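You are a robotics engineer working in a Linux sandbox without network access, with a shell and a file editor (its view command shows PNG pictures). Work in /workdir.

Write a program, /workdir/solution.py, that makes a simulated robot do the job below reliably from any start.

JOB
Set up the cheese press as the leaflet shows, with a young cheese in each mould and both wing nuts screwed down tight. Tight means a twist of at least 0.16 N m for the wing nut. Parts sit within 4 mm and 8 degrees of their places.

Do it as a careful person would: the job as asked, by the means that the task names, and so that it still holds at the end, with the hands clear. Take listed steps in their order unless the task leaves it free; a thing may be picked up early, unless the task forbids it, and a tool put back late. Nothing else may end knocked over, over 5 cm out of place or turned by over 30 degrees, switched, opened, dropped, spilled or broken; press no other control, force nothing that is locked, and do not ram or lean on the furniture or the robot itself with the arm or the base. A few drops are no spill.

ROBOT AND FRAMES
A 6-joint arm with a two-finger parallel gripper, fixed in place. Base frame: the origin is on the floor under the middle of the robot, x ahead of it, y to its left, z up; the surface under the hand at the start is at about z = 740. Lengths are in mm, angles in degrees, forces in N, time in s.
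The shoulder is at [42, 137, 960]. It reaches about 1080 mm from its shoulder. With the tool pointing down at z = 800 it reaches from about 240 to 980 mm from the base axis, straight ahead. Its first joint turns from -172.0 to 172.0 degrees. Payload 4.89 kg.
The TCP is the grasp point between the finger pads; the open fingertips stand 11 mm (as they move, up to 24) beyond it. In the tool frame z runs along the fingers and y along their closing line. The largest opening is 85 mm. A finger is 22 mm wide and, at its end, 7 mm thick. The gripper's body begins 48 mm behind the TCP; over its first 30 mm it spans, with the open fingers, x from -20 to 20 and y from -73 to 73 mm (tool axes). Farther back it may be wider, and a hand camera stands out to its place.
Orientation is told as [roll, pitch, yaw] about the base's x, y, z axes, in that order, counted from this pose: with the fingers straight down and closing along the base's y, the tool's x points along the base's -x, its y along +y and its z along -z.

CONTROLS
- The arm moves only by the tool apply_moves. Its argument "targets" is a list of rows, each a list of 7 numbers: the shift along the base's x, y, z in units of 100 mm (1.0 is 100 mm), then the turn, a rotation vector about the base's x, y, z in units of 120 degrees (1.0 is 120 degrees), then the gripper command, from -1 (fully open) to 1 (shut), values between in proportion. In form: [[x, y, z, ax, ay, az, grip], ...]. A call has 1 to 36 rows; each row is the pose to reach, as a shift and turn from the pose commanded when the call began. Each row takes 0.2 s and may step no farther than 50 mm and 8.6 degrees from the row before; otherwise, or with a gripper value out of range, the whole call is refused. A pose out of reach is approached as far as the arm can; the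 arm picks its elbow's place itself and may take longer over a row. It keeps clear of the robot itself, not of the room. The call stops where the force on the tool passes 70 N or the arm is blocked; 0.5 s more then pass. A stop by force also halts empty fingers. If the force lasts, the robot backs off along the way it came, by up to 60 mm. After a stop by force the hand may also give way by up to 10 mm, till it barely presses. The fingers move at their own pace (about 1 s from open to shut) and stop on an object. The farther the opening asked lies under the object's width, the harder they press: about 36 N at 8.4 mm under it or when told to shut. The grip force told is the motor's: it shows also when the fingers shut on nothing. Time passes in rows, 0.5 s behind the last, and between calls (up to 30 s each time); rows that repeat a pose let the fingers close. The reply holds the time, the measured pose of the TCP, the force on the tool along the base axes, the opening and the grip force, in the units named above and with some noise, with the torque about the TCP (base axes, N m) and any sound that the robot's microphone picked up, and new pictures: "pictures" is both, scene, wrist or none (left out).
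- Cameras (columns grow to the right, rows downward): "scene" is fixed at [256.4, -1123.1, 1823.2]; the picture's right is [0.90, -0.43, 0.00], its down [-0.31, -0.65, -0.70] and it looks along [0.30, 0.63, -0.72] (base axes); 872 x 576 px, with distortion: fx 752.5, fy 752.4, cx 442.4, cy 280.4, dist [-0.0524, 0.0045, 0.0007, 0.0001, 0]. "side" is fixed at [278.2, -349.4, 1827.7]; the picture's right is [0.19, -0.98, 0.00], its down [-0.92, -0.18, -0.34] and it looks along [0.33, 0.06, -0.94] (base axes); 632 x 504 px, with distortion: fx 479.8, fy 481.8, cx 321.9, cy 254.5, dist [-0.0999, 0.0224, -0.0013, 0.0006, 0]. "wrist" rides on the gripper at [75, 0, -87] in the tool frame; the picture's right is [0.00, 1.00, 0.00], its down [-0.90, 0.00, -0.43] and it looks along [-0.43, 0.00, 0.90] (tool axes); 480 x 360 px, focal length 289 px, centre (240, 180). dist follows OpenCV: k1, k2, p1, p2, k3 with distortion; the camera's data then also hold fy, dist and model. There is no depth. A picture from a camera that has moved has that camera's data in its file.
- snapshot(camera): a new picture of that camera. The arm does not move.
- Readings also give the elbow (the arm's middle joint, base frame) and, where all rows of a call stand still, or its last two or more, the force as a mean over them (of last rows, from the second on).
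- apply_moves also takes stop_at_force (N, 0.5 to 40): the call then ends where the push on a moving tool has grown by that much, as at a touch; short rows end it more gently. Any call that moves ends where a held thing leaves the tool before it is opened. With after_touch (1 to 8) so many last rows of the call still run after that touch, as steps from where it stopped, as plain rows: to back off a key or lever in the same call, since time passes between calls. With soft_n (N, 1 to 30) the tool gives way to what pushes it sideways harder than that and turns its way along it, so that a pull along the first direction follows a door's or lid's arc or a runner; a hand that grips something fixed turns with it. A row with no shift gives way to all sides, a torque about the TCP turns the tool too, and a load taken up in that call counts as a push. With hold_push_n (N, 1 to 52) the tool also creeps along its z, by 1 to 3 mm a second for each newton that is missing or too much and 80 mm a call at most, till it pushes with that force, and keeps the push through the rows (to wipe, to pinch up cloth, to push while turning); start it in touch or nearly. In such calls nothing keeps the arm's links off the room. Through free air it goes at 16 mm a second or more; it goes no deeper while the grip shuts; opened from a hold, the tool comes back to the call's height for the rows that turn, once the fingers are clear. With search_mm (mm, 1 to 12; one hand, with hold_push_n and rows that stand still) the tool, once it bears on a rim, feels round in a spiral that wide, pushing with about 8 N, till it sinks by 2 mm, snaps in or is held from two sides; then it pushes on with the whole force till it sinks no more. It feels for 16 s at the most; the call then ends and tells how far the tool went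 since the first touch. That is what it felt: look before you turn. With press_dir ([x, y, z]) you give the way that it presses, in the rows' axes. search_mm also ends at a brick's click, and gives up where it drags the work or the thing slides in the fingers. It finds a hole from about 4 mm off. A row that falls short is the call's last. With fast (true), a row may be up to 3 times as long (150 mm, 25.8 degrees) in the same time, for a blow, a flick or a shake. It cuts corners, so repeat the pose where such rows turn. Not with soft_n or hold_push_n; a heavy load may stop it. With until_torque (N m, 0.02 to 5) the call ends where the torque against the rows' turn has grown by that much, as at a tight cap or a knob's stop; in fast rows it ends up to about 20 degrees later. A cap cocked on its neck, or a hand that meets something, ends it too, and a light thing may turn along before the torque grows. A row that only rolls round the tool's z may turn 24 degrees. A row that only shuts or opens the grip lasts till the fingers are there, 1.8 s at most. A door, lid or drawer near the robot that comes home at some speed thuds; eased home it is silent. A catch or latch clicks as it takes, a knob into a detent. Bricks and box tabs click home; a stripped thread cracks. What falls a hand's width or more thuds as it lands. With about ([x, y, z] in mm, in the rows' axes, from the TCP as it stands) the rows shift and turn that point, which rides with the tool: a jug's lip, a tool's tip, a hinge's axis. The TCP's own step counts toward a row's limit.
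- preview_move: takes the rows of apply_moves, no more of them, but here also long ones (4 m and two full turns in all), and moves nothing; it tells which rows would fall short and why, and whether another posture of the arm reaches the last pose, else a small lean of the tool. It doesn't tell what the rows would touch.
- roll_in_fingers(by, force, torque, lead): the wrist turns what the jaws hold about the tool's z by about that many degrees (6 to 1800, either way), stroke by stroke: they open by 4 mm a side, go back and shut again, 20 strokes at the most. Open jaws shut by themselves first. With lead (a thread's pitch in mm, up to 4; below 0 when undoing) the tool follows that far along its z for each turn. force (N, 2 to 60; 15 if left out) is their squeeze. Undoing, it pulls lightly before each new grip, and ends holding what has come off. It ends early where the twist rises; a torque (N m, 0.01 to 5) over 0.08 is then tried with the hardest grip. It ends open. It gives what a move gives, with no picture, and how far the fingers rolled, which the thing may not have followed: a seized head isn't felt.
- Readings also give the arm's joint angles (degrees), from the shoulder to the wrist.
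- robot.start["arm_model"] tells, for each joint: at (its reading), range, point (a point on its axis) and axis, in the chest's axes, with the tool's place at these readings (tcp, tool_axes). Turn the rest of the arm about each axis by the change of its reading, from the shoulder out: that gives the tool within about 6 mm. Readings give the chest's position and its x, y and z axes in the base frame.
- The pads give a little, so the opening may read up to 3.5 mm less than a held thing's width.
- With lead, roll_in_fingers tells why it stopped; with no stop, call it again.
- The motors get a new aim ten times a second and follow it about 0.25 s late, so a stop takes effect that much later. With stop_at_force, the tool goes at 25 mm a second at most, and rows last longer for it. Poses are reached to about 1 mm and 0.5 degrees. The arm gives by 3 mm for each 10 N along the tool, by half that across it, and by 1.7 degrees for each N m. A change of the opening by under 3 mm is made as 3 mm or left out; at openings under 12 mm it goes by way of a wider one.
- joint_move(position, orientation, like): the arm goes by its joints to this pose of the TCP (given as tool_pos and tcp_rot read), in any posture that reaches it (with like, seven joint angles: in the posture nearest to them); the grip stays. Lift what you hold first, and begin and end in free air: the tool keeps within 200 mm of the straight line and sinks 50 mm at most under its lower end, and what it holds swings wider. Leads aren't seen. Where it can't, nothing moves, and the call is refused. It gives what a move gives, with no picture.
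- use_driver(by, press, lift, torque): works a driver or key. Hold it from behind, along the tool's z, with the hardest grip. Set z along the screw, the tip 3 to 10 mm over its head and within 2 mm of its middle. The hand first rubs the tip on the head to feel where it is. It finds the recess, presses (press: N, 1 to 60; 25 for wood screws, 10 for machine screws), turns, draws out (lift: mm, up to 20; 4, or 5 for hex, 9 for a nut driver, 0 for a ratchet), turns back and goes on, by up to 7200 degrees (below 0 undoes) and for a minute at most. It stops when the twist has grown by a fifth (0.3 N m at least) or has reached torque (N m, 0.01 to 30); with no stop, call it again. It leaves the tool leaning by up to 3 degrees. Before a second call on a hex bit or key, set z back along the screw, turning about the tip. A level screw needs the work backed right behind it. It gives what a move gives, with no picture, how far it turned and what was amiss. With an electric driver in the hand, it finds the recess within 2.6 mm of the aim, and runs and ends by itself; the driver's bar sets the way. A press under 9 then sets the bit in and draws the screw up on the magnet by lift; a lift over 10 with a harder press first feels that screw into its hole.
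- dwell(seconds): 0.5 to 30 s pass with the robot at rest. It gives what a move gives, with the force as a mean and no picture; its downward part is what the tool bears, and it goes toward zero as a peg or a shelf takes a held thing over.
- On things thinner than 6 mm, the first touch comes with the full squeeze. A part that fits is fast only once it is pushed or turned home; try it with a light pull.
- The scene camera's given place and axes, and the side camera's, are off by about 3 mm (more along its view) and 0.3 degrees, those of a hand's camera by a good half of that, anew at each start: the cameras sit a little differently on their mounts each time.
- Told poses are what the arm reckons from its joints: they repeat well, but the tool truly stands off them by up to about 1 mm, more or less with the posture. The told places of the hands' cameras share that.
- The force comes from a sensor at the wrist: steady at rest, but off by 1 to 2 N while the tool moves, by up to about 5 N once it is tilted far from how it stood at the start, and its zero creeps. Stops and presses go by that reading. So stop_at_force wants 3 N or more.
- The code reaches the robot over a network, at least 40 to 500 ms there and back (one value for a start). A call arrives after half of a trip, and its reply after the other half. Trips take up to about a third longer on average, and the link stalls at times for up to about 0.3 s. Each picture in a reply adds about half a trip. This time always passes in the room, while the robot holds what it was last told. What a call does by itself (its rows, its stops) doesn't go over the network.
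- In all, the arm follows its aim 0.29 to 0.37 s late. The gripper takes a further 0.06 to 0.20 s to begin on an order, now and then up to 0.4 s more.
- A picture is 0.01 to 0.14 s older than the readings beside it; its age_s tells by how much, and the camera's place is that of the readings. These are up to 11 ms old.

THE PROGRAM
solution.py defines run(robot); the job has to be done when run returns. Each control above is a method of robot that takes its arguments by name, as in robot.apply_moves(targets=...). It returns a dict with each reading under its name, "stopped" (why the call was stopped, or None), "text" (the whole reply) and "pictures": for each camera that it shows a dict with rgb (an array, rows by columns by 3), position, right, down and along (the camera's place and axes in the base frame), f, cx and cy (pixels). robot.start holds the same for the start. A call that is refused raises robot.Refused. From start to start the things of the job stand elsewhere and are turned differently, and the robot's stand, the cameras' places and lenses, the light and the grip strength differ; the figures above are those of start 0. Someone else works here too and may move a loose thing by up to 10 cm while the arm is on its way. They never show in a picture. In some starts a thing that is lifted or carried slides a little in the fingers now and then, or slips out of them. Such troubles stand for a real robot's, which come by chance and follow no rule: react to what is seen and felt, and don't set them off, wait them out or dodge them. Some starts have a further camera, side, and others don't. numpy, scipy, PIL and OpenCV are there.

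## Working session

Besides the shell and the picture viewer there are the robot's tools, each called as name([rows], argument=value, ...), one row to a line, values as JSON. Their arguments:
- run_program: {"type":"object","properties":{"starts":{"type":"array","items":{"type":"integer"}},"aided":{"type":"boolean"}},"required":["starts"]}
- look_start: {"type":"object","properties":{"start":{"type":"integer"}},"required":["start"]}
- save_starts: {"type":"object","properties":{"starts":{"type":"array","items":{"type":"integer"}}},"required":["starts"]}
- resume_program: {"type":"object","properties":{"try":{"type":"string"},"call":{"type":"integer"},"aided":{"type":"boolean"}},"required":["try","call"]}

Start 0 reads:
time_s: 0.0
tool_pos: [525.5, 194.7, 1022.7]
tcp_rot: [0.0, -0.2, 0.0]
contact_force: [0.0, 0.0, 0.0]
torque: [0.0, 0.0, 0.0]
opening: 85.3
finger_force: 0.1
joint angles: [7.3, 1.7, 0.0, 106.1, 108.1, 90.1, 7.3]
elbow: [72.0, 8.9, 1384.9]
chest position: [0.1, 0.0, 959.9]
chest axes: [[1.0, 0.0, 0.0], [0.0, 1.0, 0.0], [0.0, 0.0, 1.0]]
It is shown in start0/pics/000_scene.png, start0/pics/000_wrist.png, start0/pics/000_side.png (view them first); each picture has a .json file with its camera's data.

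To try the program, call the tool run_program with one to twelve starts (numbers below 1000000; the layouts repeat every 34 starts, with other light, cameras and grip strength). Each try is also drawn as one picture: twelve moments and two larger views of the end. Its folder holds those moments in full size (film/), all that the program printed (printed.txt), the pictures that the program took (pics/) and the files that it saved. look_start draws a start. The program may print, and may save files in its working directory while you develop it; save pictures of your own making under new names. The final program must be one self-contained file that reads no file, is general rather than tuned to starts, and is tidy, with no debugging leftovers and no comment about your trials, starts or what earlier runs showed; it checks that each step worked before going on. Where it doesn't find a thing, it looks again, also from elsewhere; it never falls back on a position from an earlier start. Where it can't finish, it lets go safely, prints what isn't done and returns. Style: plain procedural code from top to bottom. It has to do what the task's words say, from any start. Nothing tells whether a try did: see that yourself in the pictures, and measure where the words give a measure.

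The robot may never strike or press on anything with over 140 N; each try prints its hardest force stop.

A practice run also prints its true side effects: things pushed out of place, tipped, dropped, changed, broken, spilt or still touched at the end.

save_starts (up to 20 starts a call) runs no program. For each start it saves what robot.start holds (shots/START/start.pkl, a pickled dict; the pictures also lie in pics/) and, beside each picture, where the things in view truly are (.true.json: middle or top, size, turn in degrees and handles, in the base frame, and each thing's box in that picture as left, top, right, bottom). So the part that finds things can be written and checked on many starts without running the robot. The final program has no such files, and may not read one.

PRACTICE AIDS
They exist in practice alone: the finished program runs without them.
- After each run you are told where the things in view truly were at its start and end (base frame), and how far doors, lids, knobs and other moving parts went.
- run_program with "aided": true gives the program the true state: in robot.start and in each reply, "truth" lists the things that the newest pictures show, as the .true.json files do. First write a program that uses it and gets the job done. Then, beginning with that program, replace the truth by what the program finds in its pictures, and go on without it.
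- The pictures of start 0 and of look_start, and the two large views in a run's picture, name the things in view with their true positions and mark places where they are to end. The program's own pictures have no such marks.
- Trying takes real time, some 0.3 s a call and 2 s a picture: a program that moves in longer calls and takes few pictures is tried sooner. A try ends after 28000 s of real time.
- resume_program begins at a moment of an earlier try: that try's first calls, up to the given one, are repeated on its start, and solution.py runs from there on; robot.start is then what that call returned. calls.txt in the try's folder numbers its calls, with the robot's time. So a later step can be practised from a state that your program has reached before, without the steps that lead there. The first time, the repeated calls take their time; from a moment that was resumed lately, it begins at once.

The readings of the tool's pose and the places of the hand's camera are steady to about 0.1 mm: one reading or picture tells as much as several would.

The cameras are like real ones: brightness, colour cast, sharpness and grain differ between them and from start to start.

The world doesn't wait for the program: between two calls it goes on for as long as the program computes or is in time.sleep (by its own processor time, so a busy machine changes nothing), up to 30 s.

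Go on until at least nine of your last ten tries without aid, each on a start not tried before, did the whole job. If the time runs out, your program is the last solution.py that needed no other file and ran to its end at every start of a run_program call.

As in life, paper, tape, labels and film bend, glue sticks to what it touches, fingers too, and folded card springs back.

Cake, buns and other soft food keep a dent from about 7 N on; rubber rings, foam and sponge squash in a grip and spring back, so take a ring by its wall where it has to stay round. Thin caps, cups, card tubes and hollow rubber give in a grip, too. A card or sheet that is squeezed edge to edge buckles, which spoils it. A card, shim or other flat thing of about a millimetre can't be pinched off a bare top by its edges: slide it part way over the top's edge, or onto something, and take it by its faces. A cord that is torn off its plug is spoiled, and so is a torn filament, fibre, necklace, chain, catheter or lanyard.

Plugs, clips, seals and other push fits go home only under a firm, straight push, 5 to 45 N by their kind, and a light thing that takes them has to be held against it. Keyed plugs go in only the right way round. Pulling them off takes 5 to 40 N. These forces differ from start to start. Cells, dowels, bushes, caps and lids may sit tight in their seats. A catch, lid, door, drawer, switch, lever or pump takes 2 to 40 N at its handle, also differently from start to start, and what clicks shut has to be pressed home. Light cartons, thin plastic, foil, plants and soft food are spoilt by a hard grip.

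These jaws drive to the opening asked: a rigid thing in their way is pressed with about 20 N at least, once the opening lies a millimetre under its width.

```bash
cd /workdir; ls -laR . | head -50; cat start0/pics/*.json; nproc; free -g; python3 -c "import cv2, scipy, numpy; print(cv2.__version__, scipy.__version__, numpy.__version__)"
```

```text
.:
total 16
drwxr-xr-x  4 agent agent 4096 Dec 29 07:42 .
drwxr-xr-x 22 root  root  4096 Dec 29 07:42 ..
drwxr-xr-x  2 agent agent 4096 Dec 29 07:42 pics
drwxr-xr-x  3 agent agent 4096 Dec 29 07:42 start0

./pics:
total 8
drwxr-xr-x 2 agent agent 4096 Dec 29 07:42 .
drwxr-xr-x 4 agent agent 4096 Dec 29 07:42 ..

./start0:
total 12
drwxr-xr-x 3 agent agent 4096 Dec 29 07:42 .
drwxr-xr-x 4 agent agent 4096 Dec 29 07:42 ..
drwxr-xr-x 2 agent agent 4096 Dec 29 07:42 pics

./start0/pics:
total 1512
drwxr-xr-x 2 agent agent   4096 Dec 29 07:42 .
drwxr-xr-x 3 agent agent   4096 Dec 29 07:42 ..
-rw-r--r-- 1 agent agent    275 Jan  1  1970 000_scene.json
-rw-r--r-- 1 agent agent 760263 Jan  1  1970 000_scene.png
-rw-r--r-- 1 agent agent    276 Jan  1  1970 000_side.json
-rw-r--r-- 1 agent agent 486566 Jan  1  1970 000_side.png
-rw-r--r-- 1 agent agent    194 Jan  1  1970 000_wrist.json
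-rw-r--r-- 1 agent agent 277011 Jan  1  1970 000_wrist.png
{"position": [256.4, -1123.1, 1823.2], "right": [0.9031, -0.4294, 0.0], "down": [-0.3086, -0.649, -0.6954], "along": [0.2986, 0.6281, -0.7186], "f": 752.5, "cx": 442.4, "cy": 280.4, "fy": 752.4, "dist": [-0.0524, 0.0045, 0.0007, 0.0001, 0], "model": "radial", "age_s": 0.113}{"position": [278.2, -349.4, 1827.7], "right": [0.1881, -0.9822, 0.0], "down": [-0.9249, -0.1771, -0.3363], "along": [0.3303, 0.0633, -0.9418], "f": 479.8, "cx": 321.9, "cy": 254.5, "fy": 481.8, "dist": [-0.0999, 0.0224, -0.0013, 0.0006, 0], "model": "radial", "age_s": 0.109}{"position": [451.0, 194.0, 1109.3], "right": [-0.0008, 1.0, -0.0005], "down": [0.9018, 0.001, 0.4322], "along": [0.4322, -0.0001, -0.9018], "f": 288.6, "cx": 240.0, "cy": 180.0, "age_s": 0.136}2
               total        used        free      shared  buff/cache   available
Mem:               3           0           3           0           0           3
Swap:              0           0           0
4.12.0 1.16.1 2.3.5
```

View /workdir/start0/pics/000_scene.png

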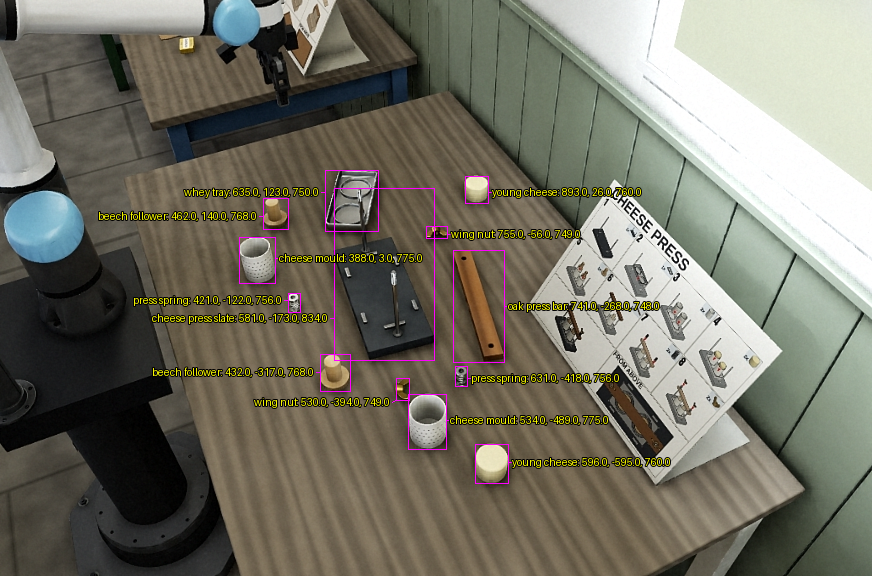

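View /workdir/start0/pics/000_wrist.png

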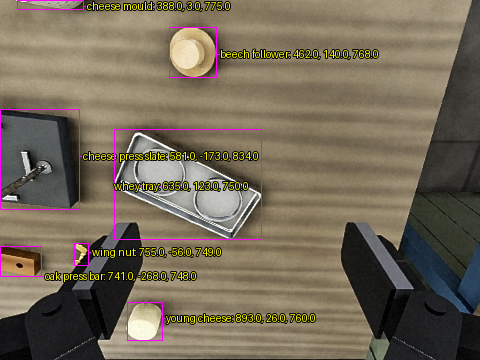

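View /workdir/start0/pics/000_side.png

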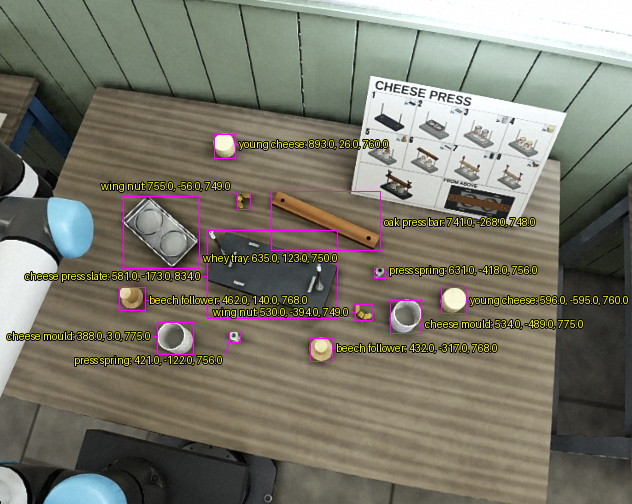

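save_starts(starts=[0,1,2,3,4,5,6,7,8,9,10,11,12,13,14,15,16,17,18,19])

```text
shots/0: start.pkl, pics/000_scene.true.json, pics/000_wrist.true.json, pics/000_side.true.json
shots/1: start.pkl, pics/000_scene.true.json, pics/000_wrist.true.json, pics/000_side.true.json
shots/2: start.pkl, pics/000_scene.true.json, pics/000_wrist.true.json, pics/000_side.true.json
shots/3: start.pkl, pics/000_scene.true.json, pics/000_wrist.true.json, pics/000_side.true.json
shots/4: start.pkl, pics/000_scene.true.json, pics/000_wrist.true.json, pics/000_side.true.json
shots/5: start.pkl, pics/000_scene.true.json, pics/000_wrist.true.json, pics/000_side.true.json
shots/6: start.pkl, pics/000_scene.true.json, pics/000_wrist.true.json, pics/000_side.true.json
shots/7: start.pkl, pics/000_scene.true.json, pics/000_wrist.true.json, pics/000_side.true.json
shots/8: start.pkl, pics/000_scene.true.json, pics/000_wrist.true.json, pics/000_side.true.json
shots/9: start.pkl, pics/000_scene.true.json, pics/000_wrist.true.json, pics/000_side.true.json
shots/10: start.pkl, pics/000_scene.true.json, pics/000_wrist.true.json, pics/000_side.true.json
shots/11: start.pkl, pics/000_scene.true.json, pics/000_wrist.true.json, pics/000_side.true.json
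shots/12: start.pkl, pics/000_scene.true.json, pics/000_wrist.true.json, pics/000_side.true.json
shots/13: start.pkl, pics/000_scene.true.json, pics/000_wrist.true.json, pics/000_side.true.json
shots/14: start.pkl, pics/000_scene.true.json, pics/000_wrist.true.json, pics/000_side.true.json
shots/15: start.pkl, pics/000_scene.true.json, pics/000_wrist.true.json, pics/000_side.true.json
shots/16: start.pkl, pics/000_scene.true.json, pics/000_wrist.true.json, pics/000_side.true.json
shots/17: start.pkl, pics/000_scene.true.json, pics/000_wrist.true.json, pics/000_side.true.json
shots/18: start.pkl, pics/000_scene.true.json, pics/000_wrist.true.json, pics/000_side.true.json
shots/19: start.pkl, pics/000_scene.true.json, pics/000_wrist.true.json, pics/000_side.true.json
```

```bash
cd /workdir; ls -R shots | head -40; cat shots/0/pics/*.true.json
```

```text
shots:
0
1
10
11
12
13
14
15
16
17
18
19
2
3
4
5
6
7
8
9

shots/0:
pics
start.pkl

shots/0/pics:
000_scene.json
000_scene.png
000_scene.true.json
000_side.json
000_side.png
000_side.true.json
000_wrist.json
000_wrist.png
000_wrist.true.json

shots/1:
pics
start.pkl
{"time_s": 0.0, "things": [{"name": "cheese press slate", "centre": [581.0, -173.0, 834.0], "size": [280.0, 124.0, 188.0], "yaw": -97.0, "tilt": 0, "foot_top_z": [740.0, 928.0], "box": [334, 188, 434, 360]}, {"name": "whey tray", "centre": [635.0, 123.0, 750.0], "size": [186.0, 90.0, 20.0], "yaw": -119.0, "tilt": 0, "foot_top_z": [740.0, 760.0], "box": [325, 170, 378, 231]}, {"name": "cheese mould", "centre": [388.0, 3.0, 775.0], "size": [61.0, 61.0, 70.0], "yaw": 64.0, "tilt": 0, "foot_top_z": [740.0, 810.0], "box": [239, 237, 275, 283]}, {"name": "young cheese", "centre": [893.0, 26.0, 760.0], "size": [52.0, 52.0, 40.0], "yaw": -47.0, "tilt": 0, "foot_top_z":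 [740.0, 780.0], "box": [465, 176, 488, 203]}, {"name": "beech follower", "centre": [462.0, 140.0, 768.0], "size": [52.0, 52.0, 56.0], "yaw": -154.0, "tilt": 0, "foot_top_z": [740.0, 796.0], "box": [263, 198, 288, 229]}, {"name": "press spring", "centre": [421.0, -122.0, 756.0], "size": [20.0, 20.0, 32.0], "yaw": 176.0, "tilt": 0, "foot_top_z": [740.0, 772.0], "box": [288, 293, 300, 312]}, {"name": "cheese mould", "centre": [534.0, -489.0, 775.0], "size": [61.0, 61.0, 70.0], "yaw": -130.0, "tilt": 0, "foot_top_z": [740.0, 810.0], "box": [408, 394, 446, 449]}, {"name": "young cheese", "centre": [596.0, -595.0, 760.0], "size": [52.0, 52.0, 40.0], "yaw": 113.0, "tilt": 0, "foot_top_z": [740.0, 780.0], "box": [475, 444, 508, 483]}, {"name": "beech follower", "centre": [432.0, -317.0, 768.0], "size": [52.0, 52.0, 56.0], "yaw": -32.0, "tilt": 0, "foot_top_z": [740.0, 796.0], "box": [320, 354, 350, 391]}, {"name": "press spring", "centre": [631.0, -418.0, 756.0], "size": [20.0, 20.0, 32.0], "yaw": -22.0, "tilt": 0, "foot_top_z": [740.0, 772.0], "box": [455, 366, 467, 386]}, {"name": "oak press bar", "centre": [741.0, -268.0, 748.0], "size": [276.0, 36.0, 16.0], "yaw": -105.0, "tilt": 0, "foot_top_z": [740.0, 756.0], "box": [453, 250, 504, 362]}, {"name": "wing nut", "centre": [755.0, -56.0, 749.0], "size": [44.0, 19.0, 23.0], "yaw": -19.0, "tilt": 90, "foot_top_z": [740.0, 759.0], "box": [426, 226, 447, 238]}, {"name": "wing nut", "centre": [530.0, -394.0, 749.0], "size": [44.0, 19.0, 23.0], "yaw": 63.0, "tilt": 90, "foot_top_z": [740.0, 759.0], "box": [396, 378, 409, 400]}]}{"time_s": 0.0, "things": [{"name": "cheese press slate", "centre": [581.0, -173.0, 834.0], "size": [280.0, 124.0, 188.0], "yaw": -97.0, "tilt": 0, "foot_top_z": [740.0, 928.0], "box": [207, 230, 337, 318]},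 {"name": "whey tray", "centre": [635.0, 123.0, 750.0], "size": [186.0, 90.0, 20.0], "yaw": -119.0, "tilt": 0, "foot_top_z": [740.0, 760.0], "box": [123, 196, 199, 268]}, {"name": "cheese mould", "centre": [388.0, 3.0, 775.0], "size": [61.0, 61.0, 70.0], "yaw": 64.0, "tilt": 0, "foot_top_z": [740.0, 810.0], "box": [157, 322, 193, 354]}, {"name": "young cheese", "centre": [893.0, 26.0, 760.0], "size": [52.0, 52.0, 40.0], "yaw": -47.0, "tilt": 0, "foot_top_z": [740.0, 780.0], "box": [214, 134, 235, 158]}, {"name": "beech follower", "centre": [462.0, 140.0, 768.0], "size": [52.0, 52.0, 56.0], "yaw": -154.0, "tilt": 0, "foot_top_z": [740.0, 796.0], "box": [119, 287, 145, 310]}, {"name": "press spring", "centre": [421.0, -122.0, 756.0], "size": [20.0, 20.0, 32.0], "yaw": 176.0, "tilt": 0, "foot_top_z": [740.0, 772.0], "box": [229, 331, 240, 342]}, {"name": "cheese mould", "centre": [534.0, -489.0, 775.0], "size": [61.0, 61.0, 70.0], "yaw": -130.0, "tilt": 0, "foot_top_z": [740.0, 810.0], "box": [390, 300, 421, 333]}, {"name": "young cheese", "centre": [596.0, -595.0, 760.0], "size": [52.0, 52.0, 40.0], "yaw": 113.0, "tilt": 0, "foot_top_z": [740.0, 780.0], "box": [441, 287, 466, 313]}, {"name": "beech follower", "centre": [432.0, -317.0, 768.0], "size": [52.0, 52.0, 56.0], "yaw": -32.0, "tilt": 0, "foot_top_z": [740.0, 796.0], "box": [310, 338, 332, 361]}, {"name": "press spring", "centre": [631.0, -418.0, 756.0], "size": [20.0, 20.0, 32.0], "yaw": -22.0, "tilt": 0, "foot_top_z": [740.0, 772.0], "box": [374, 267, 385, 278]}, {"name": "oak press bar", "centre": [741.0, -268.0, 748.0], "size": [276.0, 36.0, 16.0], "yaw": -105.0, "tilt": 0, "foot_top_z": [740.0, 756.0], "box": [271, 191, 380, 250]}, {"name": "wing nut", "centre": [755.0, -56.0, 749.0], "size": [44.0, 19.0, 23.0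], "yaw": -19.0, "tilt": 90, "foot_top_z": [740.0, 759.0], "box": [237, 193, 250, 209]}, {"name": "wing nut", "centre": [530.0, -394.0, 749.0], "size": [44.0, 19.0, 23.0], "yaw": 63.0, "tilt": 90, "foot_top_z": [740.0, 759.0], "box": [355, 304, 372, 320]}]}{"time_s": 0.0, "things": [{"name": "cheese press slate", "centre": [581.0, -173.0, 834.0], "size": [280.0, 124.0, 188.0], "yaw": -97.0, "tilt": 0, "foot_top_z": [740.0, 928.0], "box": [0, 109, 79, 209]}, {"name": "whey tray", "centre": [635.0, 123.0, 750.0], "size": [186.0, 90.0, 20.0], "yaw": -119.0, "tilt": 0, "foot_top_z": [740.0, 760.0], "box": [114, 129, 261, 239]}, {"name": "cheese mould", "centre": [388.0, 3.0, 775.0], "size": [61.0, 61.0, 70.0], "yaw": 64.0, "tilt": 0, "foot_top_z": [740.0, 810.0], "box": [17, 0, 83, 9]}, {"name": "young cheese", "centre": [893.0, 26.0, 760.0], "size": [52.0, 52.0, 40.0], "yaw": -47.0, "tilt": 0, "foot_top_z": [740.0, 780.0], "box": [127, 302, 162, 340]}, {"name": "beech follower", "centre": [462.0, 140.0, 768.0], "size": [52.0, 52.0, 56.0], "yaw": -154.0, "tilt": 0, "foot_top_z": [740.0, 796.0], "box": [169, 27, 216, 77]}, {"name": "press spring", "centre": [421.0, -122.0, 756.0], "size": [20.0, 20.0, 32.0], "yaw": 176.0, "tilt": 0, "foot_top_z": [740.0, 772.0]}, {"name": "cheese mould", "centre": [534.0, -489.0, 775.0], "size": [61.0, 61.0, 70.0], "yaw": -130.0, "tilt": 0, "foot_top_z": [740.0, 810.0]}, {"name": "young cheese", "centre": [596.0, -595.0, 760.0], "size": [52.0, 52.0, 40.0], "yaw": 113.0, "tilt": 0, "foot_top_z": [740.0, 780.0]}, {"name": "beech follower", "centre": [432.0, -317.0, 768.0], "size": [52.0, 52.0, 56.0], "yaw": -32.0, "tilt": 0, "foot_top_z": [740.0, 796.0]}, {"name": "press spring", "centre": [631.0, -418.0, 756.0], "size": [20.0, 20.0, 32.0], "yaw":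 -22.0, "tilt": 0, "foot_top_z": [740.0, 772.0]}, {"name": "oak press bar", "centre": [741.0, -268.0, 748.0], "size": [276.0, 36.0, 16.0], "yaw": -105.0, "tilt": 0, "foot_top_z": [740.0, 756.0], "box": [0, 246, 41, 276]}, {"name": "wing nut", "centre": [755.0, -56.0, 749.0], "size": [44.0, 19.0, 23.0], "yaw": -19.0, "tilt": 90, "foot_top_z": [740.0, 759.0], "box": [74, 243, 88, 265]}, {"name": "wing nut", "centre": [530.0, -394.0, 749.0], "size": [44.0, 19.0, 23.0], "yaw": 63.0, "tilt": 90, "foot_top_z": [740.0, 759.0]}]}
```

save_starts(starts=[20,21,22,23,24,25,26,27,28,29,30,31,32,33,34,35,36,37,38,39])

```text
shots/20: start.pkl, pics/000_scene.true.json, pics/000_wrist.true.json, pics/000_side.true.json
shots/21: start.pkl, pics/000_scene.true.json, pics/000_wrist.true.json, pics/000_side.true.json
shots/22: start.pkl, pics/000_scene.true.json, pics/000_wrist.true.json, pics/000_side.true.json
shots/23: start.pkl, pics/000_scene.true.json, pics/000_wrist.true.json, pics/000_side.true.json
shots/24: start.pkl, pics/000_scene.true.json, pics/000_wrist.true.json, pics/000_side.true.json
shots/25: start.pkl, pics/000_scene.true.json, pics/000_wrist.true.json, pics/000_side.true.json
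shots/26: start.pkl, pics/000_scene.true.json, pics/000_wrist.true.json, pics/000_side.true.json
shots/27: start.pkl, pics/000_scene.true.json, pics/000_wrist.true.json, pics/000_side.true.json
shots/28: start.pkl, pics/000_scene.true.json, pics/000_wrist.true.json, pics/000_side.true.json
shots/29: start.pkl, pics/000_scene.true.json, pics/000_wrist.true.json, pics/000_side.true.json
shots/30: start.pkl, pics/000_scene.true.json, pics/000_wrist.true.json, pics/000_side.true.json
shots/31: start.pkl, pics/000_scene.true.json, pics/000_wrist.true.json, pics/000_side.true.json
shots/32: start.pkl, pics/000_scene.true.json, pics/000_wrist.true.json, pics/000_side.true.json
shots/33: start.pkl, pics/000_scene.true.json, pics/000_wrist.true.json, pics/000_side.true.json
shots/34: start.pkl, pics/000_scene.true.json, pics/000_wrist.true.json, pics/000_side.true.json
shots/35: start.pkl, pics/000_scene.true.json, pics/000_wrist.true.json, pics/000_side.true.json
shots/36: start.pkl, pics/000_scene.true.json, pics/000_wrist.true.json, pics/000_side.true.json
shots/37: start.pkl, pics/000_scene.true.json, pics/000_wrist.true.json, pics/000_side.true.json
shots/38: start.pkl, pics/000_scene.true.json, pics/000_wrist.true.json, pics/000_side.true.json
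shots/39: start.pkl, pics/000_scene.true.json, pics/000_wrist.true.json, pics/000_side.true.json
```

```bash
cd /workdir; python3 -c "
import pickle
d=pickle.load(open('shots/0/start.pkl','rb'))
for k,v in d.items():
    if k=='pictures':
        for c,p in v.items(): print(c,{a:(b if a!='rgb' else b.shape) for a,b in p.items()})
    else: print(k,':',v)
"; pip list 2>/dev/null; which gcc g++ cc clang
```

```text
stopped : None
text : time_s: 0.0
tool_pos: [525.5, 194.7, 1022.7]
tcp_rot: [0.0, -0.2, 0.0]
contact_force: [0.0, 0.0, 0.0]
torque: [0.0, 0.0, 0.0]
opening: 85.3
finger_force: 0.1
joint angles: [7.3, 1.7, 0.0, 106.1, 108.1, 90.1, 7.3]
elbow: [72.0, 8.9, 1384.9]
chest position: [0.1, 0.0, 959.9]
chest axes: [[1.0, 0.0, 0.0], [0.0, 1.0, 0.0], [0.0, 0.0, 1.0]]
time_s : 0.0
tool_pos : [525.5, 194.7, 1022.7]
tcp_rot : [0.0, -0.2, 0.0]
contact_force : [0.0, 0.0, 0.0]
torque : [0.0, 0.0, 0.0]
opening : 85.3
finger_force : 0.1
joint angles : [7.3, 1.7, 0.0, 106.1, 108.1, 90.1, 7.3]
elbow : [72.0, 8.9, 1384.9]
chest position : [0.1, 0.0, 959.9]
chest axes : [[1.0, 0.0, 0.0], [0.0, 1.0, 0.0], [0.0, 0.0, 1.0]]
scene {'position': array([  256.4, -1123.1,  1823.2]), 'right': array([ 0.9031, -0.4294,  0.    ]), 'down': array([-0.3086, -0.649 , -0.6954]), 'along': array([ 0.2986,  0.6281, -0.7186]), 'f': 752.5, 'cx': 442.4, 'cy': 280.4, 'fy': 752.4, 'dist': array([-0.0524,  0.0045,  0.0007,  0.0001,  0.    ]), 'model': 'radial', 'age_s': 0.113, 'rgb': (576, 872, 3)}
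wrist {'position': array([ 451. ,  194. , 1109.3]), 'right': array([-8.e-04,  1.e+00, -5.e-04]), 'down': array([0.9018, 0.001 , 0.4322]), 'along': array([ 4.322e-01, -1.000e-04, -9.018e-01]), 'f': 288.6, 'cx': 240.0, 'cy': 180.0, 'age_s': 0.136, 'rgb': (360, 480, 3)}
side {'position': array([ 278.2, -349.4, 1827.7]), 'right': array([ 0.1881, -0.9822,  0.    ]), 'down': array([-0.9249, -0.1771, -0.3363]), 'along': array([ 0.3303,  0.0633, -0.9418]), 'f': 479.8, 'cx': 321.9, 'cy': 254.5, 'fy': 481.8, 'dist': array([-0.0999,  0.0224, -0.0013,  0.0006,  0.    ]), 'model': 'radial', 'age_s': 0.109, 'rgb': (504, 632, 3)}
arm_model : {'at': [7.31, 1.75, 0.0, 106.14, 108.06, 90.06, 7.3], 'range': [[-170.0, 170.0], [-95.0, 112.0], [0.0, 0.0], [2.0, 164.0], [-66.0, 273.0], [-170.0, 170.0], [-175.0, 175.0]], 'point': [[60.0, 0.0, 0.0], [42.4, 136.9, 0.0], [42.4, 136.9, 0.0], [72.0, 8.6, 424.8], [442.0, 56.1, 304.4], [425.8, 182.1, 304.4], [525.3, 194.7, 204.7]], 'axis': [[0.0, 0.0, 1.0], [-0.1273, 0.9919, 0.0], [0.0, 0.0, 0.0], [-0.1273, 0.9919, 0.0], [0.1273, -0.9919, 0.0], [-0.9919, -0.1273, -0.003], [0.0031, -0.0006, -1.0]], 'slides': [False, False, False, False, False, False, False], 'tcp': [525.7, 194.6, 62.6], 'tool_axes': [[-1.0, -0.0002, -0.0031], [-0.0002, 1.0, -0.0006], [0.0031, -0.0006, -1.0]]}which: no gcc in (/usr/local/sbin:/usr/local/bin:/usr/sbin:/usr/bin:/sbin:/bin)
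which: no g++ in (/usr/local/sbin:/usr/local/bin:/usr/sbin:/usr/bin:/sbin:/bin)
which: no cc in (/usr/local/sbin:/usr/local/bin:/usr/sbin:/usr/bin:/sbin:/bin)
which: no clang in (/usr/local/sbin:/usr/local/bin:/usr/sbin:/usr/bin:/sbin:/bin)
```

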